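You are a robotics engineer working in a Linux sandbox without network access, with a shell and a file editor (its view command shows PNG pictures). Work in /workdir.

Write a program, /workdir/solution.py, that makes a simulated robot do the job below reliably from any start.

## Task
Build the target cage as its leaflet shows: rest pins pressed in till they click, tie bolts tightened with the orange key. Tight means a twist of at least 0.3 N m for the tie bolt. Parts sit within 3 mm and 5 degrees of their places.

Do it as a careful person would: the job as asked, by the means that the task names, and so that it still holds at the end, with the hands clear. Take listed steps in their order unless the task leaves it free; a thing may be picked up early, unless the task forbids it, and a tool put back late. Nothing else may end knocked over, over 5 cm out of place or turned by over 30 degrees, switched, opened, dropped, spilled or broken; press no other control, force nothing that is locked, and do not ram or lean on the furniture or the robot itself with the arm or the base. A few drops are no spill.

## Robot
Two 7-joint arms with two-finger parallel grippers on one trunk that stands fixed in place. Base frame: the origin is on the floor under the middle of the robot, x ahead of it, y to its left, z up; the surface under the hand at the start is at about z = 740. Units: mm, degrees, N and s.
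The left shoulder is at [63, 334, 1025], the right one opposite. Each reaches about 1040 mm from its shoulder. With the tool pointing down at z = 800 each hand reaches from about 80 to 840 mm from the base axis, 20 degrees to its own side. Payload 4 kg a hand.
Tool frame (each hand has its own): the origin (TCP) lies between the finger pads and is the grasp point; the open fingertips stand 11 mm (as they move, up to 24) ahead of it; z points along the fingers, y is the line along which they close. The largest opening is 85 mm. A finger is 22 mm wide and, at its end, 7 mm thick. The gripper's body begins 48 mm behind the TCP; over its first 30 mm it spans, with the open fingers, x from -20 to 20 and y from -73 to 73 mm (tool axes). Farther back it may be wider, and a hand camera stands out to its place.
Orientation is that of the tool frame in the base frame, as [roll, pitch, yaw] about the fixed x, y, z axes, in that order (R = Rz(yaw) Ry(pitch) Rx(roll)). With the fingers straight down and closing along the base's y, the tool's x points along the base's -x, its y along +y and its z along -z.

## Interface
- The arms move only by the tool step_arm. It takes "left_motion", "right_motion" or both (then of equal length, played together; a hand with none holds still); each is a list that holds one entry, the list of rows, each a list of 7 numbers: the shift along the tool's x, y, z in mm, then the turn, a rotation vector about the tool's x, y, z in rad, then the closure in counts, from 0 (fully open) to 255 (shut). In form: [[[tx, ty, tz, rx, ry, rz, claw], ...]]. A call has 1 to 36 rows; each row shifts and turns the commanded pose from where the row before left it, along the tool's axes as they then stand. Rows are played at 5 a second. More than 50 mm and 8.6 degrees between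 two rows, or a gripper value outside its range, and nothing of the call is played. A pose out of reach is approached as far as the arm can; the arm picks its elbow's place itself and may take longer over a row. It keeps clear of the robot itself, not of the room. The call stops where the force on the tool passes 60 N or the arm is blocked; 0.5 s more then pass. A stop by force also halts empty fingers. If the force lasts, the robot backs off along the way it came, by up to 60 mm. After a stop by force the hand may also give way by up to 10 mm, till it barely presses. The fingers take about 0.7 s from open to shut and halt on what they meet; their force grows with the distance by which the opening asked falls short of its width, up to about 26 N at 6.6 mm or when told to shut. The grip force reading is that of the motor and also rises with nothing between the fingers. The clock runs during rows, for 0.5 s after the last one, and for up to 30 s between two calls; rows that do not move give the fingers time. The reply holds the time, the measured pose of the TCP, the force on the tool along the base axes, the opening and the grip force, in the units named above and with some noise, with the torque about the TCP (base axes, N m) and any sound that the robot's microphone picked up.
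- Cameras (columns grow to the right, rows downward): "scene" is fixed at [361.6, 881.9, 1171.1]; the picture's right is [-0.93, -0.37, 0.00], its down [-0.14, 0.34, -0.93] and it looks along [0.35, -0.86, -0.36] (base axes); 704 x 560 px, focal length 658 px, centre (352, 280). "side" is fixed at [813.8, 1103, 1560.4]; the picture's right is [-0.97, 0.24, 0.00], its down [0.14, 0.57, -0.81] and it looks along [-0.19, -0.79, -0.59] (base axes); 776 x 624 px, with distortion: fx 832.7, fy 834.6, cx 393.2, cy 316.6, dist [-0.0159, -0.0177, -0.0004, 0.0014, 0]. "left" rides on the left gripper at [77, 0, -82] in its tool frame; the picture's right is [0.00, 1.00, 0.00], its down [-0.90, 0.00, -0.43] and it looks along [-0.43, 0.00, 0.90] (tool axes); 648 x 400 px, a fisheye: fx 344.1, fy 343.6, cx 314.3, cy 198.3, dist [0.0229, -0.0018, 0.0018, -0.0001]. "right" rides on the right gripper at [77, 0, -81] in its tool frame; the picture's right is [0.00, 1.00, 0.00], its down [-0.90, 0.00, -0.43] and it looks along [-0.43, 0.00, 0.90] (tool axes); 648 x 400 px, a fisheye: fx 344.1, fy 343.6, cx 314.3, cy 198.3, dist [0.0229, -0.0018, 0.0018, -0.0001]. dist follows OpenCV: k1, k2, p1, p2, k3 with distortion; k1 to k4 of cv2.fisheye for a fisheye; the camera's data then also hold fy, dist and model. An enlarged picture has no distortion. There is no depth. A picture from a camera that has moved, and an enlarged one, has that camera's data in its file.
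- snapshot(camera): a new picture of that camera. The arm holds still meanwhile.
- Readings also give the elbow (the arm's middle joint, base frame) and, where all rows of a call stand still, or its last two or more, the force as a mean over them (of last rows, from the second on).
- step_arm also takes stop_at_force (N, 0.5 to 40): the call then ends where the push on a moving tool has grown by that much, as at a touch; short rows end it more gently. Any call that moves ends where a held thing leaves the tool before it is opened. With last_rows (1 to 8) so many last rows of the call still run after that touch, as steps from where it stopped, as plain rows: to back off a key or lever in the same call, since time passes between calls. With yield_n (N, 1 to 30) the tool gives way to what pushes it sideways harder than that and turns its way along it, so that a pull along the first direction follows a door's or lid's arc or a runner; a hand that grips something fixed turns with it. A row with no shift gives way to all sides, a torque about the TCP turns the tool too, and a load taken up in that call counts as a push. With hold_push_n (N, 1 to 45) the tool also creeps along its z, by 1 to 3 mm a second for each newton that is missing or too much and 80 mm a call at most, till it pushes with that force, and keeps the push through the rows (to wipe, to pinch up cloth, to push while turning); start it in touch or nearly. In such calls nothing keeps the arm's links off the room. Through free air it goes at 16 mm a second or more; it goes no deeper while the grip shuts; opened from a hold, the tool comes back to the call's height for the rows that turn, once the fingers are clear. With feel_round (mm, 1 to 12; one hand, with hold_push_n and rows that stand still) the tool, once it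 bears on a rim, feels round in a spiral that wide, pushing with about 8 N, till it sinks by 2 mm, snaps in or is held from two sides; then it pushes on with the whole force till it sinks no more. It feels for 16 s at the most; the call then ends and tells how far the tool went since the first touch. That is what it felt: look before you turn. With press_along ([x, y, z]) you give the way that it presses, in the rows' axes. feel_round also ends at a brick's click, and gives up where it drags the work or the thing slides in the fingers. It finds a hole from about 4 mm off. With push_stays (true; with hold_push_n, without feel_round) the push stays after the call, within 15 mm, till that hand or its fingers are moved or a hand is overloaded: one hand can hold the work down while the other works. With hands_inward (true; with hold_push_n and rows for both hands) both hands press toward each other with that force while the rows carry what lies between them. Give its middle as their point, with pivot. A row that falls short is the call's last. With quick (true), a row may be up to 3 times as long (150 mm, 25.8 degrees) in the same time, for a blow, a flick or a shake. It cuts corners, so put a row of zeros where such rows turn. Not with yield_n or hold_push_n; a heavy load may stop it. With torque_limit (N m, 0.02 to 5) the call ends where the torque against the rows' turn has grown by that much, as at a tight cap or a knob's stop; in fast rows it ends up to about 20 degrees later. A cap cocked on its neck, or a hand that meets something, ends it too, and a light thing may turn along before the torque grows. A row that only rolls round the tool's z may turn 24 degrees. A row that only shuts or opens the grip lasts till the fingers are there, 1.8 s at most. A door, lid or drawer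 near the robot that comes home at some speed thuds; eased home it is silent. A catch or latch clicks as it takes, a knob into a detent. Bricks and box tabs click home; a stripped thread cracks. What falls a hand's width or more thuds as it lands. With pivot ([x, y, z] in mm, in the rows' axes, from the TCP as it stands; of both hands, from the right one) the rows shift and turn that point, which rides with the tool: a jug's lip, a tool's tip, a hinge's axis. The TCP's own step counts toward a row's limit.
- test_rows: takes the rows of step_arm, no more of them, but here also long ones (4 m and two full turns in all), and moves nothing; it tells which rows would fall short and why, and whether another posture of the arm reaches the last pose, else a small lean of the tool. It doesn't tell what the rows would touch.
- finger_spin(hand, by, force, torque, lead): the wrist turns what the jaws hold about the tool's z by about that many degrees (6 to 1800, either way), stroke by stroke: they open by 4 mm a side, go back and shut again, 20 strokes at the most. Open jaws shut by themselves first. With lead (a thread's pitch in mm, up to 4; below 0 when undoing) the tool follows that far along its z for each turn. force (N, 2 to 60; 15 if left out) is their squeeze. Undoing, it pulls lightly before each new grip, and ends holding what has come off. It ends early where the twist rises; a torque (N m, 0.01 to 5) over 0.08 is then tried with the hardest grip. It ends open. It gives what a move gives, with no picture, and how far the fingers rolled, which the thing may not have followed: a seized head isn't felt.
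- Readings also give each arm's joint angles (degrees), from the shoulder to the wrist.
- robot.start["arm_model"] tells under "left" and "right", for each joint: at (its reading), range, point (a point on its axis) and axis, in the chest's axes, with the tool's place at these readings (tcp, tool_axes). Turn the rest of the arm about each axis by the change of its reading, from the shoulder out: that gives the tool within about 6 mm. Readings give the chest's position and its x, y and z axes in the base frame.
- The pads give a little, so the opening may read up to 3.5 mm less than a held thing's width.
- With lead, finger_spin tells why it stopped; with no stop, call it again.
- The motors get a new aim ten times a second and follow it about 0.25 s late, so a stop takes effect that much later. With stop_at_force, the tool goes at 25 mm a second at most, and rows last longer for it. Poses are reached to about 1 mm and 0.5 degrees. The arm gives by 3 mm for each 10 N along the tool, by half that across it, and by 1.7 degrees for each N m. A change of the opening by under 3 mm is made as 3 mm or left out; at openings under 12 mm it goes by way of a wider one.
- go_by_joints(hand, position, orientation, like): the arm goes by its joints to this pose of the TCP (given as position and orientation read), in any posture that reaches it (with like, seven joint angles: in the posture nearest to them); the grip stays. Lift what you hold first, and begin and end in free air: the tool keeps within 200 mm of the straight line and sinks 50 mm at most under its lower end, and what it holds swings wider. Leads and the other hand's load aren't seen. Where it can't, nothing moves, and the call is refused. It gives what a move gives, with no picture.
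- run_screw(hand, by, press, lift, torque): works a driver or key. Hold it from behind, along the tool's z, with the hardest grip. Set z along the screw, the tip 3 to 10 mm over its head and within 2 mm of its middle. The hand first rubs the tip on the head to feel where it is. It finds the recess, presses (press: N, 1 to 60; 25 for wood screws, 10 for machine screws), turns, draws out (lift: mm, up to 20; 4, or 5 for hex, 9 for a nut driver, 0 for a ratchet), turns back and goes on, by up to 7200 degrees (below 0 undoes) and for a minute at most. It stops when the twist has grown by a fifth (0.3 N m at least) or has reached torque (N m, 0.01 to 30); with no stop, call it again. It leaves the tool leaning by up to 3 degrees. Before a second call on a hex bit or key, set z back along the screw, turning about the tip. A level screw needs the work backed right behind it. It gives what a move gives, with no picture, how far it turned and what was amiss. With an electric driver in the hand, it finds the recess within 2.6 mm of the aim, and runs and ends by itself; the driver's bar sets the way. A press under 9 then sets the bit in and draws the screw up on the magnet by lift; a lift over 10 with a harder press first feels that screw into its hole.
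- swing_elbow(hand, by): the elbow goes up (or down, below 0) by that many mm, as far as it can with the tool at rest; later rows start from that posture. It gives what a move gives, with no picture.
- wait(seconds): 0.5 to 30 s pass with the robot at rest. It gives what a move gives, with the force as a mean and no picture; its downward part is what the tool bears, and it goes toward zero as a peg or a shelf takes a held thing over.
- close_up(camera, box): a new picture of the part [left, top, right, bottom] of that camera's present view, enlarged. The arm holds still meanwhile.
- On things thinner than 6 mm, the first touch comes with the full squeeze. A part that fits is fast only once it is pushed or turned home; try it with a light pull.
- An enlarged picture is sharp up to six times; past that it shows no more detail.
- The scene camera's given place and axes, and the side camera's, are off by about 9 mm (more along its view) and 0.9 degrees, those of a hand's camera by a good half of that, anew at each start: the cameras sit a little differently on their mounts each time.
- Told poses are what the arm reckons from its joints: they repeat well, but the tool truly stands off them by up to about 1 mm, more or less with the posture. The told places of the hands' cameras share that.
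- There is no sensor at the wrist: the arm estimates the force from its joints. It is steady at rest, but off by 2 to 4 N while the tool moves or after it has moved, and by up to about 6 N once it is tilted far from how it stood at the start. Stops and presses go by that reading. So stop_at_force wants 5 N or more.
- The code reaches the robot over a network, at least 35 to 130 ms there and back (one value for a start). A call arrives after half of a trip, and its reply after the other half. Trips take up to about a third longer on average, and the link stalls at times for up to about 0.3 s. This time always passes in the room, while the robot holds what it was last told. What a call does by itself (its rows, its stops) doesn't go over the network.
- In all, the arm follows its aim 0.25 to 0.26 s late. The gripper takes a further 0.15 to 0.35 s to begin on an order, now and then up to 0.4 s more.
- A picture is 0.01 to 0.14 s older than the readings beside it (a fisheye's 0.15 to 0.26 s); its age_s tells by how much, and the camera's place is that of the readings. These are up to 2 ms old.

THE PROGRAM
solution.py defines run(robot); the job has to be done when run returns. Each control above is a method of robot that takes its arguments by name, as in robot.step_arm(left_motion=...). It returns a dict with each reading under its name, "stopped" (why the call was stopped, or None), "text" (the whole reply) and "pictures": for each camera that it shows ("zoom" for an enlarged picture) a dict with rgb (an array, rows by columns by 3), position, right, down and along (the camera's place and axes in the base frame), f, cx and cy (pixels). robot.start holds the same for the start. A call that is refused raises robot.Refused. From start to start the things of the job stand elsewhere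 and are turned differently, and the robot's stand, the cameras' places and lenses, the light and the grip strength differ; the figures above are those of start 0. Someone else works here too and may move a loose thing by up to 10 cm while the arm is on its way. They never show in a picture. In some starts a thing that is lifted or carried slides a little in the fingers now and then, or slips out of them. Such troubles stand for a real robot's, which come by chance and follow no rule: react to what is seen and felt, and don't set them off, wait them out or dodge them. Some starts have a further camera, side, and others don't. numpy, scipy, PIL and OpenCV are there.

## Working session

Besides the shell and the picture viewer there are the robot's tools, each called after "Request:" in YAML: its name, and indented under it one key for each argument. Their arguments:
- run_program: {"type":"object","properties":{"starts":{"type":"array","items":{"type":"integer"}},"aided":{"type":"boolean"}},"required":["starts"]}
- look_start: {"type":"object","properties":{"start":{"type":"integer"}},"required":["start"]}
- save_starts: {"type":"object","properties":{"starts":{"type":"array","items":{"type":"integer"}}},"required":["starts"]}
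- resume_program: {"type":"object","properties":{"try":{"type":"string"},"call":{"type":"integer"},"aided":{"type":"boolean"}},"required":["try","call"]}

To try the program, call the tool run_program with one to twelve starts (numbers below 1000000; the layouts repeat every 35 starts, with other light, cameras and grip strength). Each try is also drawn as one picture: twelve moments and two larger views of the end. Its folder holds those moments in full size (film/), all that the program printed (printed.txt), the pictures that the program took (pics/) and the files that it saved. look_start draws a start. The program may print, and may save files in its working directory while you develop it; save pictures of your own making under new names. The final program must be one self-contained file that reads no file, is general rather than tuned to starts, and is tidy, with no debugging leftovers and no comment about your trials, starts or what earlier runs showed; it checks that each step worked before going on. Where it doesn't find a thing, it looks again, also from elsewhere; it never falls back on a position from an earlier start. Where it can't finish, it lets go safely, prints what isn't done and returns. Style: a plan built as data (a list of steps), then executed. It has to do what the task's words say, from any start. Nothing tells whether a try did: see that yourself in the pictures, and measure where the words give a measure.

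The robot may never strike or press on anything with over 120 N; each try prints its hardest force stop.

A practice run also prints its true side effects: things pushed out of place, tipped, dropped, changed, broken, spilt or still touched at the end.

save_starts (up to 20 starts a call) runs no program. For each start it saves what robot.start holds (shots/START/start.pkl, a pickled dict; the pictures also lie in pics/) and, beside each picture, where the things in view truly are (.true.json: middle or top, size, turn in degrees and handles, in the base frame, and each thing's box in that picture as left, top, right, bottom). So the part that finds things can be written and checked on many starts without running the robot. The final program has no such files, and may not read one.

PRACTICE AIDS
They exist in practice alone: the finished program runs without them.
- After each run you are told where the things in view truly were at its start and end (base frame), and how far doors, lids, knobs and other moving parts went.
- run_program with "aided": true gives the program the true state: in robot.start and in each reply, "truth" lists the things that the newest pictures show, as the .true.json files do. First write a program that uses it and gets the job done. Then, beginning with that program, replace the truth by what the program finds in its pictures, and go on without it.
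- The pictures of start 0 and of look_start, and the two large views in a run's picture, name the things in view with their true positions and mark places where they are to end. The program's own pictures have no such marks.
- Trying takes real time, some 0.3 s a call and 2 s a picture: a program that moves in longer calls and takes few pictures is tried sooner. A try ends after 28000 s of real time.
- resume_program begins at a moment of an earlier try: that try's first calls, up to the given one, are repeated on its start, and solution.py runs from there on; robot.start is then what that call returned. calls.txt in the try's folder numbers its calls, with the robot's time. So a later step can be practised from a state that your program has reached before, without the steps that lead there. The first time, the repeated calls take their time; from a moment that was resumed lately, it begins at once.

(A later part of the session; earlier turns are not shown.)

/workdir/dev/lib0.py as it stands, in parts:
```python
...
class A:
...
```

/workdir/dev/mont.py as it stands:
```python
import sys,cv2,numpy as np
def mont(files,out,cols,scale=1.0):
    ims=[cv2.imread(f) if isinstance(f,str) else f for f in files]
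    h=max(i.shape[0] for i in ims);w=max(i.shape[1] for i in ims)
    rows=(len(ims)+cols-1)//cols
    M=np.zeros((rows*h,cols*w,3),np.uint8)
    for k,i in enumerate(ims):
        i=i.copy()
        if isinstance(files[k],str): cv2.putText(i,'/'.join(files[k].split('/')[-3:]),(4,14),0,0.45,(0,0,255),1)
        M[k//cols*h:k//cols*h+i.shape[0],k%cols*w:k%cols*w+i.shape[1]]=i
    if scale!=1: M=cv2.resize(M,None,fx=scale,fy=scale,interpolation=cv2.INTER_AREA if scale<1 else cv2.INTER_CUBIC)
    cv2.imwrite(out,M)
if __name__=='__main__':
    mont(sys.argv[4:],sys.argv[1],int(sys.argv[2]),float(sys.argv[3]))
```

```bash
cd /workdir; ls runs; R=$(ls -d runs/*start0 | tail -1); cut -c1-900 $R/printed.txt;  python3 dev/mont.py v/m1.png 5 0.55 $R/cl?.png $R/cr?.png
```

```text
003_start0
004_start0
005_start0
005_start7
005_start8
go right [ 350. -420. 1050.] 0 0 -> [350.3, -420.0, 1049.6] [179.9, 0.0, 180.0] F [1.4, 1.1, -1.1] [-0.1, 0.14, 0.16] 85.3 None t 4.0 q [-91.0, 19.3, -93.1, 104.2, 19.6, 77.6, 173.4] [46.1, -463.0, 1424.2] 2.5
go left [659.8  91.  986.7] 0 0 -> [652.7, 101.2, 988.0] [-179.8, 0.2, -180.0] F [2.3, 1.5, 2.7] [-0.23, 0.29, 0.09] 85.3 None t 7.8 q [40.9, 70.8, 110.3, 42.4, -91.5, 117.4, -175.4] [371.1, 79.0, 1157.0] 2.8
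cl0 [173, 25, 434, 286] 1.8
go left [665.  105.3 986.7] -40 0 -> [665.5, 104.4, 987.1] [-179.9, 0.0, 139.8] F [1.4, 0.4, 0.6] [-0.06, 0.16, -0.05] 85.3 None t 9.8 q [38.6, 64.9, 89.4, 37.3, -73.8, 109.5, -138.4] [367.1, 99.9, 1198.0] 1.1
cl1 [184, 18, 445, 279] 1.3
go left [682.  104.2 958.1] -90 0 -> [682.3, 104.6, 958.1] [-179.9, -0.2, 90.2] F [1.8, 1.3, 2.9] [-0.2, 0.22, -0.03] 85.3 None t 12.1 q [36.3, 65.8, 81.6, 34.7, -69.0, 105.2, -90.7] [377.9, 110.0, 1191.1] 1.4
cl2 [170, 8, 457, 294] 1.3
go left [651.3  65.2 954.6] -140 -15 -> [650.5, 65.7, 954.6] [179.8, -15.5, 39.8] F [2.7, -0.4, 2.5] [-0.06, 0.41, 0.13] 85.3 None t 14.5 q [57.2, 64.7, 86.5, 56.3, -57.3, 88.8, -38.4] [277.2, 13.9, 1199.1] 1.3
cl3 [170, 8, 457, 295] 1.6
go left [607.7  91.  944.6] -180 -25 -> [607.8, 90.4, 944.3] [-180.0, -24.6, -0.1] F [1.3, 1.2, 2.1] [-0.28, 0.22, -0.06] 85.3 None t 16.6 q [71.7, 54.4, 84.0, 92.2, -62.3, 60.4, 19.1] [179.0, 5.0, 1264.0] 1.2
cl4 [169, 5, 456, 292] 1.2
go left [615.5  91.  885.1] -180 -25 -> [615.8, 91.5, 885.0] [179.8, -25.2, 0.1] F [3.7, -0.1, 2.7] [-0.05, 0.61, 0.01] 85.3 None t 18.0 q [69.8, 58.4, 78.7, 96.0, -69.3, 53.8, 23.8] [194.9, -6.1, 1240.1] 0.8
cl5 [135, 0, 493, 358] 1.2
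go left [534.1  91.  895.3] -180 -50 -> [534.4, 90.5, 895.8] [-180.0, -50.0, 0.3] F [3.1, 1.0, 2.8] [-0.05, 0.52, -0.07] 85.3 None t 20.1 q [95.1, 64.7, 85.9, 128.1, -114.6, 32.9, 57.3] [37.1, -52.0, 1199.0] 1.2
cl6 [171, 7, 457, 294] 1.4
go left [600.6 159.3 928.8] -220 -35 -> [600.5, 158.9, 928.6] [179.8, -34.6, -40.2] F [2.6, 0.4, 1.9] [0.01, 0.47, -0.18] 85.3 None t 22.3 q [55.8, 52.1, 83.8, 109.8, -91.0, 74.7, 97.1] [258.0, 59.1, 1279.0] 1.2
cl7 [169, 5, 455, 292] 1.3
go left [628.9  -1.  928.8] -120 -35 -> [629.7, -0.3, 928.8] [179.5, -35.3, 60.5] F [1.4, 1.5, 1.3] [-0.26, 0.18, 0.18] 85.3 None t 26.4 q [62.8, 78.3, 100.1, 38.1, -55.1, 98.8, -76.4] [259.9, -32.0, 1104.1] 2.4
cl8 [169, 9, 456, 296] 1.6
go left [619.  143.9 941.3] -40 20 -> [618.8, 143.9, 941.2] [-179.6, 20.3, 140.1] F [2.0, -0.5, 1.0] [0.15, 0.3, 0.03] 85.3 None t 30.0 q [55.2, 60.6, 92.3, 89.9, -80.4, 87.5, -104.1] [281.1, 33.1, 1225.9] 2.2
cl9 [172, 6, 459, 292] 1.4
go left [ 450.  300. 1050.] -90 0 -> [450.2, 299.5, 1051.3] [-179.8, 0.0, 89.8] F [3.5, 0.2, 1.8] [-0.01, 0.33, 0.01] 85.3 None t 32.3 q [59.1, 42.4, 103.1, 93.6, -41.2, 96.3, -46.7] [218.9, 90.2, 1331.2] 1.5
zero [450.3, 299.2, 1051.2] [-179.8, -0.1, 89.8] [3.8, 1.2, 1.4] [-0.16, 0.36, -0.02]
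zero [450.3, 299.2, 1051.2] [-179.8, -0.1, 89.8] [3.7, 1.2, 1.4] [-0.16, 0.36, -0.02]
zero [450.3, 299.2, 1051.2] [-179.8, -0.1, 89.8] [3.8, 1.1, 1.4] [-0.15, 0.36, -0.03]
zero [450.3, 299.2, 1051.2] [-179.8, -0.1, 89.8] [3.8, 1.2, 1.4] [-0.15, 0.36, -0.03]
y.3 [450.3, 299.2, 1051.2] [-179.8, -0.1, 89.8] [3.8, 1.2, 1.4] [-0.16, 0.36, -0.03]
y.3 [451.6, 299.6, 1051.1] [-179.8, -0.1, 89.8] [2.9, 1.2, 2.2] [-0.19, 0.19, 0.09]
y.3 [451.5, 299.5, 1051.0] [-179.8, -0.1, 89.8] [2.8, 1.2, 2.3] [-0.18, 0.18, 0.09]
y.3 [451.5, 299.5, 1051.1] [-179.8, -0.1, 89.8] [2.9, 1.3, 2.3] [-0.2, 0.2, 0.09]
y.3 [451.5, 299.5, 1051.0] [-179.8, -0.1, 89.8] [2.9, 1.3, 2.3] [-0.19, 0.19, 0.08]
y.3 [452.4, 299.8, 1051.3] [-179.8, -0.1, 89.8] [2.4, 1.2, 1.4] [-0.15, 0.12, -0.03]
y.3 [452.4, 299.8, 1051.2] [-179.8, -0.1, 89.8] [2.4, 1.2, 1.5] [-0.15, 0.11, -0.03]
y.3 [452.7, 299.0, 1051.4] [-179.8, -0.1, 89.8] [1.2, 1.5, 1.4] [-0.19, 0.01, 0.02]
y-.3 [452.7, 299.1, 1051.3] [-179.8, -0.1, 89.8] [1.3, 1.4, 1.4] [-0.18, 0.02, 0.02]
y-.3 [452.7, 299.1, 1051.4] [-179.8, -0.1, 89.8] [1.2, 1.5, 1.5] [-0.18, 0.01, 0.02]
y-.3 [452.3, 299.9, 1051.1] [-179.8, -0.1, 89.8] [1.2, 1.7, 1.8] [-0.23, -0.01, -0.02]
y-.3 [451.3, 299.5, 1051.2] [-179.8, -0.1, 89.8] [1.3, 1.1, 2.0] [-0.17, 0.03, -0.1]
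{'stopped': None, 'text': 'left hand would fall short: row 1, 2, 3 (row 1: joint 4, 6 at its end (1 is at the shoulder); short by 137.0 mm and 0.0 degrees; no clear posture reaches the last pose from here)', 'left hand would fall short': 'row 1, 2, 3 (row 1: joint 4, 6 at its end (1 is at the shoulder); short by 137.0 mm and 0.0 degrees; no clear posture reaches the last pose from here)', 'truth': [{'name': 'cage base plate', 'centre': [682.0, 91.0, 747.0], 'size': [200.0, 110.0, 14.0], 'yaw': -93.0, 'tilt': 0, 'foot_top_z': [740.0, 754.0]}, {'name': 'hexagon post', 'centre': [519.0, 254.0, 770.0], 'size': [25.0, 22.0, 59.0], 'yaw': 64.0, 'tilt': 0, 'foot_top_z': [740.0, 799.0]}, {'name': 'hexagon post', 'centre': [672.0, 238.0, 770.0], 'size': [25.0, 22.0, 59.0], 'yaw': -144.0, 'tilt': 0, 'foot_top_z': [740.0, 799.0]}, {'name': 'hexagon post', 'centre': [497.0, 368.0, 770.0], 'size': [2
{'stopped': None, 'text': 'every row is in reach', 'every row is in reach': '', 'truth': [{'name': 'cage base plate', 'centre': [682.0, 91.0, 747.0], 'size': [200.0, 110.0, 14.0], 'yaw': -93.0, 'tilt': 0, 'foot_top_z': [740.0, 754.0]}, {'name': 'hexagon post', 'centre': [519.0, 254.0, 770.0], 'size': [25.0, 22.0, 59.0], 'yaw': 64.0, 'tilt': 0, 'foot_top_z': [740.0, 799.0]}, {'name': 'hexagon post', 'centre': [672.0, 238.0, 770.0], 'size': [25.0, 22.0, 59.0], 'yaw': -144.0, 'tilt': 0, 'foot_top_z': [740.0, 799.0]}, {'name': 'hexagon post', 'centre': [497.0, 368.0, 770.0], 'size': [25.0, 22.0, 59.0], 'yaw': 132.0, 'tilt': 0, 'foot_top_z': [740.0, 799.0]}, {'name': 'hexagon post', 'centre': [565.0, 256.0, 751.0], 'size': [25.0, 22.0, 59.0], 'yaw': -15.0, 'tilt': 90, 'foot_top_z': [735.0, 767.0]}, {'name': 'hexagon post', 'centre': [754.0, 235.0, 751.0], 'size': [25.0, 22.0, 59.0], 'yaw': 16
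go left [ 350.  420. 1050.] -90 0 -> [350.3, 419.5, 1050.5] [179.8, -0.1, 90.2] F [1.4, -0.6, 1.1] [0.12, 0.19, 0.09] 85.3 None t 47.1 q [57.8, 31.5, 113.5, 107.4, -28.8, 86.6, -29.3] [192.2, 146.9, 1380.0] 1.1
go right [659.8  91.  986.7] 0 0 -> [630.7, 44.3, 991.2] [179.8, 0.2, -180.0] F [0.0, -0.7, 0.4] [0.09, -0.02, -0.07] 85.3 None t 51.0 q [32.9, 68.2, -44.5, 1.6, 44.0, 110.4, 145.9] [390.1, -125.1, 1185.9] 2.7
cr0 [229, 46, 490, 307] 1.6
go right [665.   76.7 986.7] 40 0 -> [631.6, 45.4, 991.4] [179.8, 0.6, -178.0] F [0.4, 0.4, -1.6] [-0.02, -0.02, -0.02] 85.3 None t 52.0 q [32.3, 67.5, -44.6, 3.8, 43.7, 109.2, 146.9] [391.0, -128.9, 1190.0] 1.2
cr1 [227, 45, 487, 306] 1.4
Traceback (most recent call last):
  File "solution.py", line 77, in run
    a.look('right',P,d,y,t,250,'cr%d'%i)
    ~~~~~~^^^^^^^^^^^^^^^^^^^^^^^^^^^^^^
  File "solution.py", line 39, in look
    s.go(h,np.array(P)-dist*d-R@CAM,yaw,tilt)
    ~~~~^^^^^^^^^^^^^^^^^^^^^^^^^^^^^^^^^^^^^
  File "solution.py", line 22, in go
    s.last=s.r.step_arm(**{h+'_motion':[rows[i:i+36]]},**kw)
           ~~~~~~~~~~~~^^^^^^^^^^^^^^^^^^^^^^^^^^^^^^^^^^^^^
Refused: row 1 steps farther than a row can; nothing moved
```

View /workdir/v/m1.png

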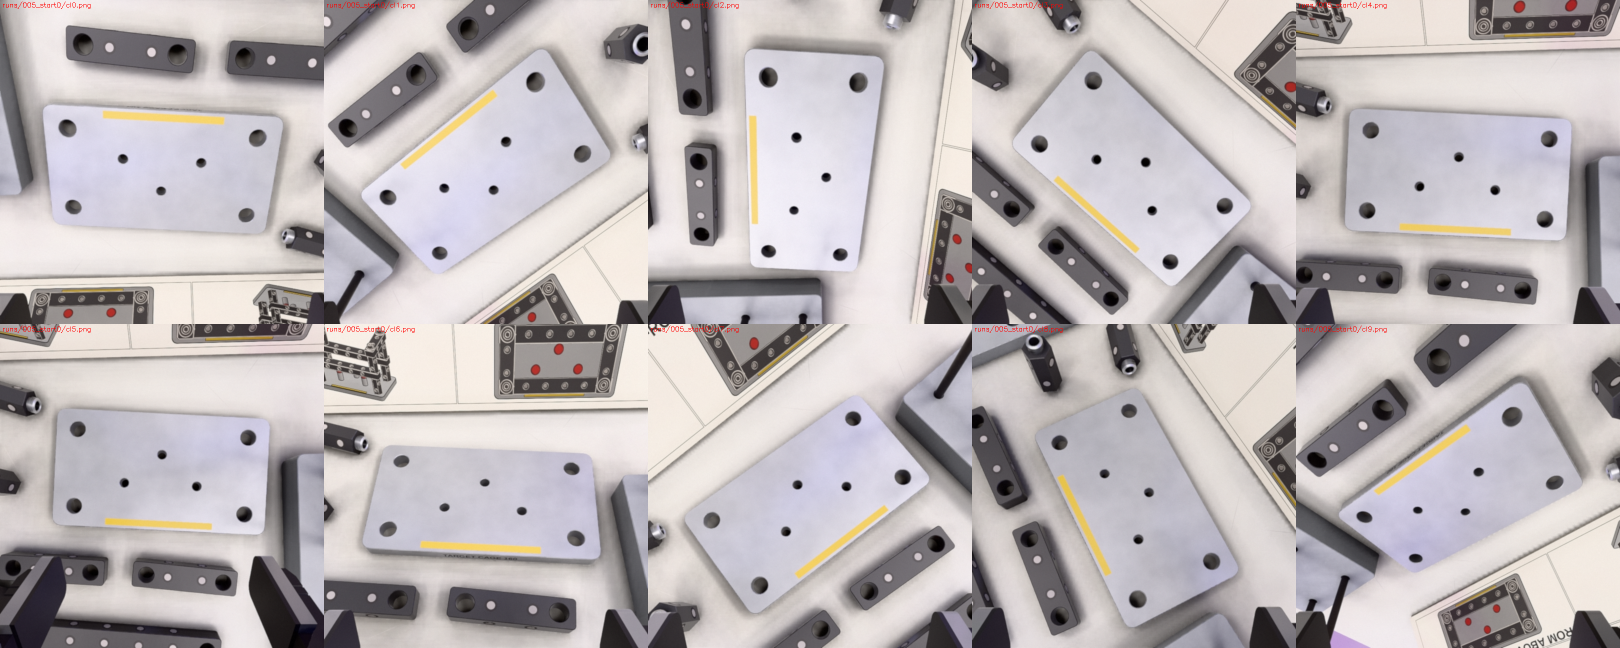

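```bash
cd /workdir; cat > dev/ba0.py <<'E'
import pickle,numpy as np,cv2,sys
from scipy.spatial.transform import Rotation as Rot
from scipy.optimize import least_squares
from scipy.ndimage import map_coordinates
R='runs/005_start0'
pics=[pickle.load(open(f'{R}/cl{i}.pkl','rb')) for i in range(10)]
def M(p): 
    u,s,v=np.linalg.svd(np.array([p['right'],p['down'],p['along']]).T); return u@v
def proj(p,c,Mx,P):
    q=(P-c)@Mx; return np.stack([p['cx']+p['f']*q[:,0]/q[:,2],p['cy']+p['f']*q[:,1]/q[:,2]],-1)
def back(p,c,Mx,uv,z):
    d=np.stack([(uv[:,0]-p['cx'])/p['f'],(uv[:,1]-p['cy'])/p['f'],np.ones(len(uv))],-1)@Mx.T
    return c+d*((z-c[2])/d[:,2])[:,None]
H0=np.array([[-80,-36],[80,-36],[80,36],[-80,36],[-35,-11],[35,-11],[0,19]],float)
a=np.radians(-93);Rp=np.array([[np.cos(a),-np.sin(a)],[np.sin(a),np.cos(a)]])
W=np.c_[H0@Rp.T+[682,91],np.full(7,754)]
obs=[]
for p in pics:
    g=cv2.cvtColor(p['rgb'],cv2.COLOR_RGB2GRAY).astype(np.float32)
    n,lab,st,ce=cv2.connectedComponentsWithStats((g<150).astype(np.uint8))
    uv=proj(p,p['position'],M(p),W); o=[]
    for k in range(7):
        d=np.linalg.norm(ce-uv[k],axis=1)+1e3*(st[:,4]<80); j=d.argmin()
        an=np.linspace(0,2*np.pi,60,endpoint=False); r=np.arange(4,30,.25)
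        X=ce[j,0]+np.outer(np.cos(an),r);Y=ce[j,1]+np.outer(np.sin(an),r)
        pr=map_coordinates(cv2.GaussianBlur(g,(0,0),.7),[Y,X],order=3); gr=np.gradient(pr,axis=1)
        out=np.median(pr[:,-5:])
        i=np.array([ (lambda l: l-6+np.argmax(gg[l-6:l+6]))(max(6,np.nonzero(q<out*.8)[0].max() if (q<out*.8).any() else 6)) for q,gg in zip(pr,gr)])
        o.append(np.c_[X[np.arange(60),i],Y[np.arange(60),i]])
    obs.append(o)
def model(x,free):
    dR=Rot.from_rotvec(x[:3]*1e-2).as_matrix();dt=x[3:6];C=x[6:20].reshape(7,2);z=x[20];rad=x[21:23];res=[]
    for i,(p,o) in enumerate(zip(pics,obs)):
        Mx=M(p);c=p['position']+Mx@dt;Mx=Mx@dR
        e=x[23+6*i:29+6*i]
        c=c+e[:3];Mx=Rot.from_rotvec(e[3:]*1e-3).as_matrix()@Mx
        for k in range(7):
            q=back(p,c,Mx,o[k],z); res.append((np.linalg.norm(q[:,:2]-C[k],axis=1)-rad[k//4])/.3)
        res.append(e/np.array([.4,.4,.4,1,1,1])*free)
    return np.concatenate(res)
x0=np.r_[np.zeros(6),W[:,:2].ravel(),754,7.5,4.5,np.zeros(60)]
np.set_printoptions(precision=2,suppress=True,linewidth=150)
for free in (30,1):
    s=least_squares(model,x0,args=(free,),loss='soft_l1'); x=s.x; x0=x
    print('rot deg',np.degrees(x[:3]*1e-2),'t',x[3:6],'z',x[20],'rad',x[21:23],'rms',np.median(abs(s.fun))*.3*1.5)
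    C=x[6:20].reshape(7,2);c=C[:4].mean(0);u=(C[1]+C[2]-C[0]-C[3]);u/=np.linalg.norm(u)
    print(c,np.degrees(np.arctan2(u[1],u[0])));print((C-c)@np.array([u,[-u[1],u[0]]]).T)
print(x[23:].reshape(-1,6))
# nominal camera in tool
import glob
for h in('left','right'):
  o=[]
  for s in range(35):
    d=pickle.load(open(f'shots/{s}/start.pkl','rb'));p=d['pictures'][h];Rt=Rot.from_euler('xyz',d[h+'_orientation'],degrees=True).as_matrix()
    o.append(np.r_[Rt.T@(p['position']-d[h+'_position']),np.degrees(Rot.from_matrix(Rt.T@M(p)).as_euler('zyx')),p['f'],p['cx'],p['cy'],p['rgb'].shape[:2]])
  print(h,np.mean(o,0),np.std(o,0))
print(np.array(o)[:8])
E
python3 dev/ba0.py
```

```text
rot deg [-0.02  0.1  -0.05] t [ 2.33 -0.65  2.51] z 754.3564157753718 rad [7.22 4.17] rms 0.14151341041299917
[682.76  89.99] -92.7258824084886
[[-79.52 -35.75]
 [ 79.47 -35.79]
 [ 79.53  35.79]
 [-79.48  35.75]
 [-33.82 -11.95]
 [ 33.82 -11.96]
 [ -0.02  15.9 ]]
rot deg [0.04 0.06 0.11] t [  0.25 -18.31 135.05] z 755.606913726281 rad [3.93 2.27] rms 0.0701404530912847
[681.39  91.34] -92.89411802407203
[[-43.27 -19.47]
 [ 43.25 -19.48]
 [ 43.28  19.48]
 [-43.26  19.47]
 [-18.39  -6.51]
 [ 18.41  -6.51]
 [ -0.     8.65]]
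[[  5.78  -2.3  -13.9   -0.52  -0.37   0.51]
 [  2.54  -0.41 -13.4   -0.08  -0.32  -0.07]
 [ -0.12   0.6    0.04  -0.14  -0.05  -0.5 ]
 [ -0.18  -0.12   0.22  -0.15   0.08  -0.57]
 [  0.23  -0.07   0.49   0.03  -0.68  -0.78]
 [ -4.18   0.46  27.07   0.48  -0.07   0.12]
 [  0.15  -0.47  -0.29  -1.05   2.44   0.33]
 [ -0.61  -0.28   0.44  -0.35  -0.11  -0.86]
 [ -0.02   1.06  -0.05   1.39  -0.21   1.43]
 [ -0.1    1.53  -0.16   0.15   0.05   0.39]]
left [ 76.83  -0.03 -81.09  89.99 -25.48  -0.02 344.1  314.3  198.3  400.   648.  ] [0.5  0.4  0.45 0.06 0.06 0.07 0.   0.   0.   0.   0.  ]
right [ 77.08  -0.01 -81.49  90.   -25.46  -0.01 344.1  314.3  198.3  400.   648.  ] [1.05 0.89 0.17 0.06 0.06 0.05 0.   0.   0.   0.   0.  ]
[[ 77.84  -1.04 -81.46  89.84 -25.52  -0.15 344.1  314.3  198.3  400.   648.  ]
 [ 77.9    1.06 -81.6   89.99 -25.49  -0.02 344.1  314.3  198.3  400.   648.  ]
 [ 77.56  -1.   -81.54  90.03 -25.45  -0.04 344.1  314.3  198.3  400.   648.  ]
 [ 75.7    0.   -81.6   90.   -25.52  -0.01 344.1  314.3  198.3  400.   648.  ]
 [ 77.96  -0.6  -81.74  89.99 -25.49  -0.04 344.1  314.3  198.3  400.   648.  ]
 [ 77.96  -0.2  -81.54  89.99 -25.47   0.09 344.1  314.3  198.3  400.   648.  ]
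 [ 76.     0.61 -81.4   89.97 -25.45   0.08 344.1  314.3  198.3  400.   648.  ]
 [ 77.36   0.91 -81.33  89.91 -25.56  -0.06 344.1  314.3  198.3  400.   648.  ]]
```

```bash
cd /workdir; mkdir -p src; cat > src/a_geometry.py <<'E'
"""Builds the target cage: rest pins, two storeys of posts and bars, tie bolts.

All lengths are mm and all angles degrees, unless a name says otherwise. Poses are 4 x 4 matrices in the base frame.
"""
import itertools
from dataclasses import dataclass, field

import cv2
import numpy as np
from scipy.spatial import ConvexHull
from scipy.spatial.transform import Rotation

UP = np.array([0.0, 0.0, 1.0])


class Trouble(Exception):
    """A step did not work out."""


# ---------------------------------------------------------------- geometry

def unit(v):
    v = np.asarray(v, float)
    return v / np.maximum(np.linalg.norm(v, axis=-1, keepdims=True), 1e-12)


def wrap(angle, period=360.0):
    return (angle + period / 2) % period - period / 2


def azimuth(v):
    v = np.asarray(v)
    return np.degrees(np.arctan2(v[..., 1], v[..., 0]))


def level(angle):
    """The level unit vector with this azimuth."""
    a = np.radians(angle)
    return np.stack([np.cos(a), np.sin(a), np.zeros_like(a)], -1)


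def pose(position=(0, 0, 0), axes=None):
    T = np.eye(4)
    T[:3, 3] = position
    if axes is not None:
        T[:3, :3] = axes
    return T


def turn(axis, angle):
    return pose(axes=Rotation.from_euler(axis, angle, degrees=True).as_matrix())


def upright(position, yaw=0.0):
    return pose(position) @ turn("z", yaw)


def inverse(T):
    return pose(-T[:3, :3].T @ T[:3, 3], T[:3, :3].T)


def carry(T, points):
    return np.asarray(points, float) @ T[:3, :3].T + T[:3, 3]


def shifted(T, by):
    return pose(by) @ T


def raised(T, by):
    return shifted(T, UP * by)


def twisted(T, twist):
    """T shifted by twist[:3] and turned about its own origin by the rotation vector twist[3:] (base axes, rad)."""
    return pose(T[:3, 3] + twist[:3], Rotation.from_rotvec(twist[3:]).as_matrix() @ T[:3, :3])


def twist_between(A, B):
    return np.r_[B[:3, 3] - A[:3, 3], Rotation.from_matrix(B[:3, :3] @ A[:3, :3].T).as_rotvec()]


def distance(A, B):
    return float(np.linalg.norm(A[:3, 3] - B[:3, 3]))


def angle_between(a, b):
    return np.degrees(np.arccos(np.clip(np.sum(unit(a) * unit(b), -1), -1, 1)))


def lean(T):
    return float(angle_between(T[:3, 2], UP))


def yaw_of(T):
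    return float(azimuth(T[:3, 0]))


def aligned(T, direction):
    """T turned the shortest way about its origin so that its z points along direction."""
    axis = np.cross(T[:3, 2], unit(direction))
    return twisted(T, np.r_[0, 0, 0, unit(axis) * np.radians(angle_between(T[:3, 2], direction))])


def tool_pose(position, heading, tilt=0.0, roll=0.0):
    """Fingers down with the camera toward heading; tilt leans the wrist away from the camera's side."""
    axes = Rotation.from_euler("ZYX", [heading, -tilt, roll], degrees=True).as_matrix() * [1, -1, -1]
    return pose(position, axes)


def tool_angles(T):
    heading, pitch, roll = Rotation.from_matrix(T[:3, :3] * [1, -1, -1]).as_euler("ZYX", degrees=True)
    return np.array([heading, -pitch, roll])


E
cat > src/b_shapes.py <<'E'
# ---------------------------------------------------------------- shapes of the things

GREY, WARM = 0, 1
DARK, LIGHT, EITHER = 1, -1, 0


def circle(radius, sides=24):
    return radius * level(np.arange(sides) * 360.0 / sides)[:, :2]


def rectangle(half_x, half_y, corner=0.0):
    if not corner:
        return np.array([(half_x, half_y), (-half_x, half_y), (-half_x, -half_y), (half_x, -half_y)], float)
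    centres = rectangle(half_x - corner, half_y - corner)
    return np.vstack([c + corner * level(90.0 * k + np.linspace(0, 90, 4))[:, :2] for k, c in enumerate(centres)])


class Shape:
    """Convex solids (they hide things and stand in the way) and the edges that a picture may show of them.

    An edge has a channel (GREY or WARM) and a tone: whether the thing is DARK or LIGHT in it beside what surrounds it.
    """

    def __init__(self, spacing=1.5):
        self.spacing, self.solids, self.boxes, self.corners, self.rows = spacing, [], [], [], []

    def edge(self, a, b, face_1, face_2, outward, channel, tone, outline_only, group):
        count = max(1, round(np.linalg.norm(b - a) / self.spacing))
        for s in (np.arange(count) + 0.5) / count:
            self.rows.append(np.r_[a + s * (b - a), unit(b - a), face_1, face_2, outward, channel, tone, outline_only, group])

    def loft(self, sections, tone=None, channel=GREY, rims=(), centre=(0, 0), group=0):
        """A solid through the sections (z, outline); rims lists those whose edge shows even inside the outline."""
        rings = [np.c_[outline + centre, np.full(len(outline), z)] for z, outline in sections]
        corners = np.vstack(rings)
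        planes = np.unique(np.round(ConvexHull(corners).equations, 5), axis=0)
        self.solids.append(planes)
        self.corners.append(corners)
        low, high = corners.min(0), corners.max(0)
        self.boxes.append(np.r_[(low + high) / 2, (high - low) / 2, len(rings[0]) in (6, 24)])
        if tone is None:
            return self
        sides = len(rings[0])
        faces = [np.tile(-UP, (sides, 1))]
        faces += [unit(np.cross(np.roll(a, -1, 0) - a, b - a)) for a, b in zip(rings, rings[1:])]
        faces += [np.tile(UP, (sides, 1))]
        for i, ring in enumerate(rings):
            for k in range(sides):
                a, b = faces[i][k], faces[i + 1][k]
                self.edge(ring[k], ring[(k + 1) % sides], a, b, unit(a + b), channel, tone, i not in rims, group + 1 + i)
                if i + 1 < len(rings):
                    a, b = faces[i + 1][k - 1], faces[i + 1][k]
                    self.edge(ring[k], rings[i + 1][k], a, b, unit(a + b), channel, tone, True, group)
        return self

    def lathe(self, profile, tone=None, channel=GREY, rims=(), group=0):
        return self.loft([(z, circle(r)) for z, r in profile], tone, channel, rims, group=group)

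    def block(self, half_x, half_y, low, high, centre=(0, 0)):
        return self.loft([(low, rectangle(half_x, half_y)), (high, rectangle(half_x, half_y))], centre=centre)

    def mark(self, centre, normal, outline, tone, channel=GREY, group=0):
        """A flat figure on a face: a hole, a dot, a stripe."""
        ring = carry(aligned(pose(centre), normal) if normal[2] > -0.99 else pose(centre) @ turn("x", 180),
                     np.c_[outline, np.zeros(len(outline))])
        for a, b in zip(ring, np.roll(ring, -1, 0)):
            self.edge(a, b, normal, normal, unit(np.cross(b - a, normal)), channel, tone, False, group)
        return self

    def done(self):
        rows = np.array(self.rows).reshape(-1, 19)
        self.point, self.tangent, self.face_1, self.face_2, self.outward = (rows[:, k:k + 3] for k in range(0, 15, 3))
        self.channel, self.tone, self.outline_only, self.group = rows[:, 15:].T.astype(int)
        self.hull = np.vstack(self.corners)
        self.radius = np.linalg.norm(self.hull, axis=1).max()
        return self


PLATE_THICKNESS = 14.0
CORNER_HOLES = [(-80.0, -36.0), (80.0, -36.0), (80.0, 36.0), (-80.0, 36.0)]
PIN_HOLES = [(-34.0, -12.0), (34.0, -12.0), (0.0, 16.0)]
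POST_BODY, SPIGOT = 46.0, 6.5
BAR_HEIGHT = 16.0
DOT = 2.9
MARKS = 90


def plate_shape():
    """Origin in the middle of the top face."""
    shape = Shape().loft([(-PLATE_THICKNESS, rectangle(100, 55, 8)), (0, rectangle(100, 55, 8))])
    for hole in CORNER_HOLES:
        shape.mark((*hole, 0), UP, circle(7.3, 32), DARK, group=MARKS)
    for hole in PIN_HOLES:
        shape.mark((*hole, 0), UP, circle(4.2), DARK, group=MARKS + 1)
    return shape.mark((0, -48, 0), UP, rectangle(50, 3), LIGHT, WARM, group=1).done()


def post_shape():
    """Origin in the middle, z along the post, x through a corner of the hexagon."""
    shoulder, end = POST_BODY / 2, POST_BODY / 2 + SPIGOT
    shape = Shape().loft([(-shoulder, circle(12.6, 6)), (shoulder, circle(12.6, 6))], DARK)
    shape.lathe([(shoulder, 7.0), (end - 1, 7.0), (end, 6.0)], EITHER, group=10)
    shape.lathe([(-end, 6.0), (1 - end, 7.0), (-shoulder, 7.0)], EITHER, group=20)
    for k in range(6):
        normal = level(30.0 + 60 * k)
        shape.mark(normal * 11.1 + UP * 10 * (-1) ** k, normal, circle(DOT), LIGHT, group=MARKS)
    for side in (1, -1):
        shape.mark(UP * side * (end - 0.4), UP * side, circle(4.6), DARK, group=MARKS + 1)
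    return shape.done()


def bar_shape(half_span, dots):
    """Origin in the middle, x along the bar, z along its holes."""
    outline, half = rectangle(half_span + 13, 12, 3), BAR_HEIGHT / 2
    shape = Shape(2.0).loft([(-half, outline), (half, outline)], DARK)
    for x in dots:
        for normal, depth in ((UP, half), (level(90.0), 12), (level(-90.0), 12)):
            shape.mark((x, 0, 0) + normal * (depth + 0.1), normal, circle(DOT), LIGHT, group=MARKS)
    for x in (-half_span, half_span):
        shape.mark((x, 0, half), UP, circle(7.3), EITHER, group=30)
    return shape.done()


E
cat > src/c_vision.py <<'E'
# ---------------------------------------------------------------- pictures, and fitting shapes to them

class View:
    """A picture and the pose of its camera (axes: right, down, along)."""

    def __init__(self, picture, correction=np.eye(4)):
        u, _, v = np.linalg.svd(np.array([picture["right"], picture["down"], picture["along"]]).T)
        self.told = pose(picture["position"], u @ v)
        self.pose = self.told @ correction
        self.focal = np.array([picture["f"], picture.get("fy", picture["f"])])
        self.centre = np.array([picture["cx"], picture["cy"]])
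        self.lens = picture["dist"] if picture.get("model") == "fisheye" else None
        self.size = np.array(picture["rgb"].shape[1::-1])
        self.rgb = cv2.GaussianBlur(picture["rgb"].astype(np.float32), (0, 0), 0.7)
        red, blue = self.rgb[..., 0], self.rgb[..., 2]
        self.channels = [self.rgb.mean(2), 200 * (red - blue) / (red + blue + 40)]
        self.screens = []

    @property
    def eye(self):
        return self.pose[:3, 3]

    def project(self, points):
        q = carry(inverse(self.pose), points)
        if self.lens is None:
            return self.centre + self.focal * q[..., :2] / np.maximum(q[..., 2:], 1e-3)
        angle = np.arctan2(np.linalg.norm(q[..., :2], axis=-1), q[..., 2])
        bent = angle * np.polyval(np.r_[self.lens[::-1], 1], angle ** 2)
        return self.centre + self.focal * unit(q[..., :2]) * bent[..., None]

    def rays(self, pixels):
        flat = (np.asarray(pixels, float) - self.centre) / self.focal
        if self.lens is None:
            return unit(np.concatenate([flat, np.ones_like(flat[..., :1])], -1)) @ self.pose[:3, :3].T
        angle = bent = np.linalg.norm(flat, axis=-1, keepdims=True)
        for _ in range(5):
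            angle = bent / np.polyval(np.r_[self.lens[::-1], 1], angle ** 2)
        return np.concatenate([unit(flat) * np.sin(angle), np.cos(angle)], -1) @ self.pose[:3, :3].T

    def on_level(self, pixels, z):
        rays = self.rays(pixels)
        return self.eye + rays * (z - self.eye[2]) / np.minimum(rays[..., 2:], -1e-3)

    def inside(self, pixels, margin=0.0):
        return np.all((pixels >= margin) & (pixels <= self.size - 1 - margin), -1)


def sample(image, pixels):
    pixels = np.asarray(pixels, np.float32)
    flat = pixels.reshape(-1, 2)
    padded = np.pad(flat, ((0, -len(flat) % 1024), (0, 0))).reshape(-1, 1024, 2)
    values = cv2.remap(image, padded, None, cv2.INTER_LINEAR, borderMode=cv2.BORDER_REPLICATE)
    return values.reshape(-1, *image.shape[2:])[:len(flat)].reshape(pixels.shape[:-1] + image.shape[2:])


def hidden(shape, T, eye, points, margin):
    """Which points the shape, grown by margin, hides from the eye."""
    result = np.zeros(len(points), bool)
    rays = points - eye
    along = np.clip(rays @ (T[:3, 3] - eye) / np.sum(rays ** 2, 1), 0, 1)
    near = np.linalg.norm(eye + rays * along[:, None] - T[:3, 3], axis=1) < shape.radius + margin + 1
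    if not near.any():
        return result
    start, steps = carry(inverse(T), eye), rays[near] @ T[:3, :3]
    for planes in shape.solids:
        gap = margin - planes[:, 3] - planes[:, :3] @ start
        rate = steps @ planes[:, :3].T
        cut = gap / np.where(np.abs(rate) < 1e-9, 1e-9, rate)
        enter = np.where(rate < -1e-9, cut, 0).max(1)
        leave = np.where(rate < -1e-9, 1, cut).min(1)
        result[near] |= enter < np.minimum(leave, 1 - max(margin, 0) * 3 / np.linalg.norm(steps, axis=1))
    return result


def visible_edges(shape, T, view, screens):
    """Indices of the shape's edge points that the view should show."""
    sight = unit(carry(inverse(T), view.eye) - shape.point)
    facing_1, facing_2 = np.sum(sight * shape.face_1, 1), np.sum(sight * shape.face_2, 1)
    shown = np.where(shape.outline_only, facing_1 * facing_2 < 0, np.maximum(facing_1, facing_2) > 0.25)
    index = np.flatnonzero(shown & (np.abs(np.sum(sight * shape.tangent, 1)) < 0.97))
    points = carry(T, shape.point[index])
    keep = view.inside(view.project(points), 4)
    index, points = index[keep], points[keep]
    covered = hidden(shape, T, view.eye, points, -0.12)
    for other, place in list(screens) + view.screens:
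        covered |= hidden(other, place, view.eye, points, 0.5)
    return index[~covered]


@dataclass
class Matches:
    """Edge points found in a picture: each has to lie in a plane through the camera."""
    index: np.ndarray
    normal: np.ndarray
    found: np.ndarray
    eye: np.ndarray
    pixel: float


def match_edges(shape, T, view, index, reach):
    points = carry(T, shape.point[index])
    pixels = view.project(points)
    along = unit(view.project(points + 0.1 * shape.tangent[index] @ T[:3, :3].T) - pixels)
    across = along[:, ::-1] * [1, -1]
    outward = view.project(points + 0.1 * shape.outward[index] @ T[:3, :3].T) - pixels
    across *= np.where(np.sum(across * outward, 1) < 0, -1, 1)[:, None]
    pixel = float(np.median(np.linalg.norm(points - view.eye, axis=1)) / view.focal[0])
    width = int(np.ceil(reach / pixel)) + 1
    offsets = np.arange(-width - 2, width + 3)
    grid = pixels[:, None, None] + offsets[:, None, None] * across[:, None, None] + \
        np.array([-1.0, 0, 1])[:, None] * along[:, None, None]
    warm = shape.channel[index][:, None] == WARM
    profile = np.where(warm, *(sample(view.channels[c], grid).mean(2) for c in (WARM, GREY)))
    slope = (profile[:, 2:] - profile[:, :-2]) / 2
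    tone = shape.tone[index][:, None]
    slope = np.where(tone == EITHER, np.abs(slope), slope * tone)
    peak = slope[:, 1:-1]
    contrast = peak / np.where(warm, 150, profile[:, 2:-2] + 50)
    valid = (peak >= slope[:, :-2]) & (peak > slope[:, 2:]) & (contrast > 0.022)
    merit = valid * np.sqrt(np.clip(contrast, 0, 0.25)) * np.exp(-0.7 * (offsets[2:-2] / width) ** 2)
    best, rows = merit.argmax(1), np.arange(len(index))
    before, at, after = (slope[rows, best + k] for k in range(3))
    offset = offsets[2:-2][best] + 0.5 * (before - after) / np.minimum(before - 2 * at + after, -1e-6)
    spot = pixels + across * np.clip(offset, -width - 1, width + 1)[:, None]
    normal = unit(np.cross(view.rays(spot), view.rays(spot + along)))
    normal *= np.sign(np.sum(normal * (view.rays(spot + across) - view.rays(spot)), 1))[:, None]
    return Matches(index, normal, merit[rows, best] > 0, view.eye, pixel)


def misfit(shape, T, matches):
    """The edge points' distances from their planes, and how these change with a twist of T."""
    points = carry(T, shape.point[matches.index])
    rates = np.c_[matches.normal, np.cross(points - T[:3, 3], matches.normal)]
    return np.sum(matches.normal * (points - matches.eye), 1), rates


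@dataclass
class Fit:
    pose: np.ndarray
    support: float = 0.0
    mark_support: float = 0.0
    count: int = 0
    information: np.ndarray = field(default_factory=lambda: np.zeros((6, 6)))


def spread(side, height, tilt, spin):
    """The information matrix of a pose that is known to these mm and degrees."""
    return np.diag(1 / np.r_[side, side, height, np.radians([tilt, tilt, spin])] ** 2)


def fit_shape(shape, guess, views, prior, reach, screens=(), start=None):
    """Moves the shape from start (or guess) till its edges lie on the pictures' edges; prior ties it to guess."""
    T, result = guess if start is None else start, Fit(guess)
    finest = max(0.3, 1.2 * np.mean([np.linalg.norm(v.eye - T[:3, 3]) / v.focal[0] for v in views]))
    rounds = max(1, int(np.ceil(np.log(max(reach / finest, 1)) / np.log(1.6))))
    for width in np.r_[reach, np.geomspace(max(reach, finest), finest, rounds + 1)]:
        indices = [visible_edges(shape, T, view, screens) for view in views]
        found = [match_edges(shape, T, view, index, width) for view, index in zip(views, indices) if len(index) > 5]
        if not found:
            return Fit(guess)
        for _ in range(3):
            errors, rates = (np.concatenate(a) for a in zip(*(misfit(shape, T, m) for m in found)))
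            weights = np.concatenate([m.found * np.where(shape.tone[m.index] == EITHER, 0.4, 1.0) for m in found])
            weights = weights / (1 + (errors / (0.4 * width)) ** 2) ** 2 / max(width, finest) ** 2
            information = rates.T @ (rates * weights[:, None])
            pull = rates.T @ (errors * weights) + prior @ twist_between(guess, T)
            T = twisted(T, -np.linalg.solve(information + prior, pull))
        good = np.concatenate([m.found for m in found]) & (np.abs(errors) < finest)
        marks = np.concatenate([shape.group[m.index] >= MARKS for m in found])
        result = Fit(T, good.mean(), good[marks].mean() if marks.any() else 0.0, int(good.sum()), information)
    return result


E
cat > dev/tools.py <<'E'
import glob,pickle,sys,os
import numpy as np, cv2
sys.path.insert(0,'/workdir/dev')
from mont import mont
np.set_printoptions(precision=2,suppress=True,linewidth=170)
def load(g,upto='z'):
    src=''.join(open(f).read() for f in sorted(glob.glob('/workdir/src/*.py')) if os.path.basename(f)[0]<=upto)
    open('/tmp/_all.py','w').write(src)
    exec(compile(src,'/tmp/_all.py','exec'),g)
    g.update(overlay=lambda *a,**k:overlay(g,*a,**k),groups=lambda *a,**k:groups(g,*a,**k))
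def pk(f): return pickle.load(open(f,'rb'))
def overlay(g,view,items,screens=(),scale=1,im=None):
    if im is None:
        im=np.ascontiguousarray(view.rgb[...,::-1].astype(np.uint8))
        if scale!=1: im=cv2.resize(im,None,fx=scale,fy=scale,interpolation=cv2.INTER_CUBIC)
    for shape,T in items:
        idx=g['visible_edges'](shape,T,view,screens)
        if len(idx)<1: continue
        m=g['match_edges'](shape,T,view,idx,.6); e,_=g['misfit'](shape,T,m)
        uv=(view.project(g['carry'](T,shape.point[idx]))+.5)*scale-.5
        for p,ok in zip(uv,m.found&(abs(e)<max(.3,1.2*m.pixel))):
            cv2.circle(im,(int(p[0]*16),int(p[1]*16)),18,(0,255,0) if ok else (0,0,255),-1,cv2.LINE_AA,4)
    return im
def groups(g,shape,T,view,reach=.8,screens=()):
    idx=g['visible_edges'](shape,T,view,screens); m=g['match_edges'](shape,T,view,idx,reach); e,_=g['misfit'](shape,T,m)
    out={}
    for k in np.unique(shape.group[idx]):
        s=(shape.group[idx]==k)&m.found
        if s.sum()>3: out[int(k)]=(round(float(-np.median(e[s])),2),int(s.sum()))
    return out
E
cat > dev/t1.py <<'E'
from tools import *
load(globals())
from scipy.optimize import least_squares
R='/workdir/runs/005_start0'
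pics=[pk(f'{R}/cl{i}.pkl') for i in range(10)]
C=pose((2.3,-.65,2.5)); sh=plate_shape(); T0=upright((682.7,90,754),-92.7)
fits=[];views=[]
for p in pics:
    v=View(p,C); f=fit_shape(sh,T0,[v],spread(5,5,2,2),3); fits.append(f);views.append(v)
    r=p['read'];Tt=pose(r['left_position'],Rotation.from_euler('xyz',r['left_orientation'],degrees=True).as_matrix())
    t=twist_between(T0,f.pose); print(t[:3],np.degrees(t[3:]),round(f.support,2),groups(sh,f.pose,v,2),(inverse(Tt)@v.told)[:3,3])
def res(x):
    Cc=C@twisted(np.eye(4),x[:6]*[1,1,1,.01,.01,.01]); P=twisted(T0,np.r_[x[6:9],0,0,x[9]*.01]); o=[]
    for v,f in zip(views,fits):
        S=np.linalg.inv(f.information)+np.linalg.inv(spread(.3,.3,.05,.05))
        e=twist_between(P,v.told@Cc@inverse(v.pose)@f.pose); o.append(np.linalg.cholesky(np.linalg.inv(S)).T@e)
        res.e.append(np.r_[e[:3],np.degrees(e[3:])])
    return np.concatenate(o)
res.e=[]
s=least_squares(res,np.zeros(10)); print(s.x, np.sqrt(np.diag(np.linalg.inv(s.jac.T@s.jac)))); res(s.x); print(np.array(res.e[-10:]))
cv2.imwrite('/workdir/v/m1.png',overlay(views[5],[(sh,fits[5].pose)],scale=2)[250:900])
E
cd dev; python3 t1.py
```

```text
Traceback (most recent call last):
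  File "/workdir/dev/t1.py", line 10, in <module>
    r=p['read'];Tt=pose(r['left_position'],Rotation.from_euler('xyz',r['left_orientation'],degrees=True).as_matrix())
                        ~^^^^^^^^^^^^^^^^^
KeyError: 'left_position'
```

```bash
cd /workdir/dev; grep -o "^go left.*F" ../runs/005_start0/printed.txt | head -10 | sed 's/.*-> //; s/ F$//; s/\] \[/],[/; s/^/[/; s/$/],/' > /tmp/tp.txt; python3 - <<'E'
s=open('t1.py').read()
s=s.replace("r=p['read'];Tt=pose(r['left_position'],Rotation.from_euler('xyz',r['left_orientation'],degrees=True).as_matrix())","r=eval('['+open('/tmp/tp.txt').read()+']')[len(fits)-1];Tt=pose(r[0],Rotation.from_euler('xyz',r[1],degrees=True).as_matrix())")
open('t1.py','w').write(s)
E
python3 t1.py
```

```text
[-0.5  -0.55 -0.36] [ 0.26 -1.34 -0.02] 0.82 {1: (-0.07, 142), 90: (-0.04, 128), 91: (-0.01, 72)} [ 76.52  -0.78 -81.27]
[-1.09 -0.26  1.25] [ 1.07 -0.95  0.19] 0.85 {1: (-0.11, 142), 90: (-0.02, 128), 91: (0.01, 72)} [ 76.51  -0.39 -81.2 ]
[-0.7   0.28  1.34] [ 1.01  0.52 -0.03] 0.89 {1: (-0.19, 142), 90: (-0.04, 128), 91: (-0.02, 72)} [ 76.38   0.12 -81.23]
[-0.56  0.41 -0.01] [ 0.14  2.77 -0.04] 0.85 {1: (-0.4, 142), 90: (0.01, 128), 91: (-0.07, 72)} [ 76.68   0.42 -80.64]
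[-0.52  0.57  0.04] [ 0.07 -0.26 -0.  ] 0.75 {1: (-0.14, 142), 90: (-0.13, 128), 91: (-0.15, 72)} [ 76.92   0.44 -80.81]
[-0.38 -0.46  0.44] [ 0.07  0.68 -0.11] 0.82 {1: (-0.29, 142), 90: (-0.09, 128), 91: (-0.04, 72)} [ 76.8    0.74 -81.23]
[0.95 1.2  0.59] [-0.03 -1.1  -0.11] 0.98 {1: (-0.05, 142), 90: (-0.13, 128), 91: (-0.03, 72)} [ 76.53   0.53 -81.32]
[0.48 0.31 0.68] [ 0.9  -0.81  0.27] 0.86 {1: (-0.12, 142), 90: (-0.03, 128), 91: (0.02, 72)} [ 77.18   0.2  -80.88]
[-1.55 -0.74  1.53] [-1.52 -0.11 -0.44] 0.86 {1: (-0.16, 142), 90: (-0.05, 128), 91: (-0.02, 72)} [ 76.5    0.38 -81.72]
[-0.25 -0.01 -0.23] [ 0.33 -0.36  0.  ] 0.94 {1: (-0.08, 142), 90: (-0.11, 128), 91: (-0.09, 72)} [ 76.33  -0.04 -81.23]
[ 0.66 -0.12 -0.12 -0.08  0.09 -0.94 -0.38 -0.06  0.25  0.84] [0.47 0.45 0.43 0.14 0.16 0.37 0.16 0.12 0.41 0.38]
[[ 0.08  0.08 -0.42  0.08 -1.38  0.01]
 [-0.3   0.12  1.15  0.91 -0.86  0.22]
 [ 0.22  0.26  1.23  0.96  0.72 -0.  ]
 [ 0.08 -0.02 -0.14  0.12  2.84  0.01]
 [-0.27  0.12 -0.12  0.03 -0.21  0.06]
 [-0.08 -0.96  0.29  0.02  0.73 -0.06]
 [ 1.17  0.74  0.37 -0.29 -1.05 -0.12]
 [ 0.42  0.09  0.49  0.83 -0.68  0.31]
 [-0.76 -1.09  1.35 -1.63 -0.22 -0.4 ]
 [ 0.49  0.44 -0.33  0.03 -0.17 -0.07]]
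```

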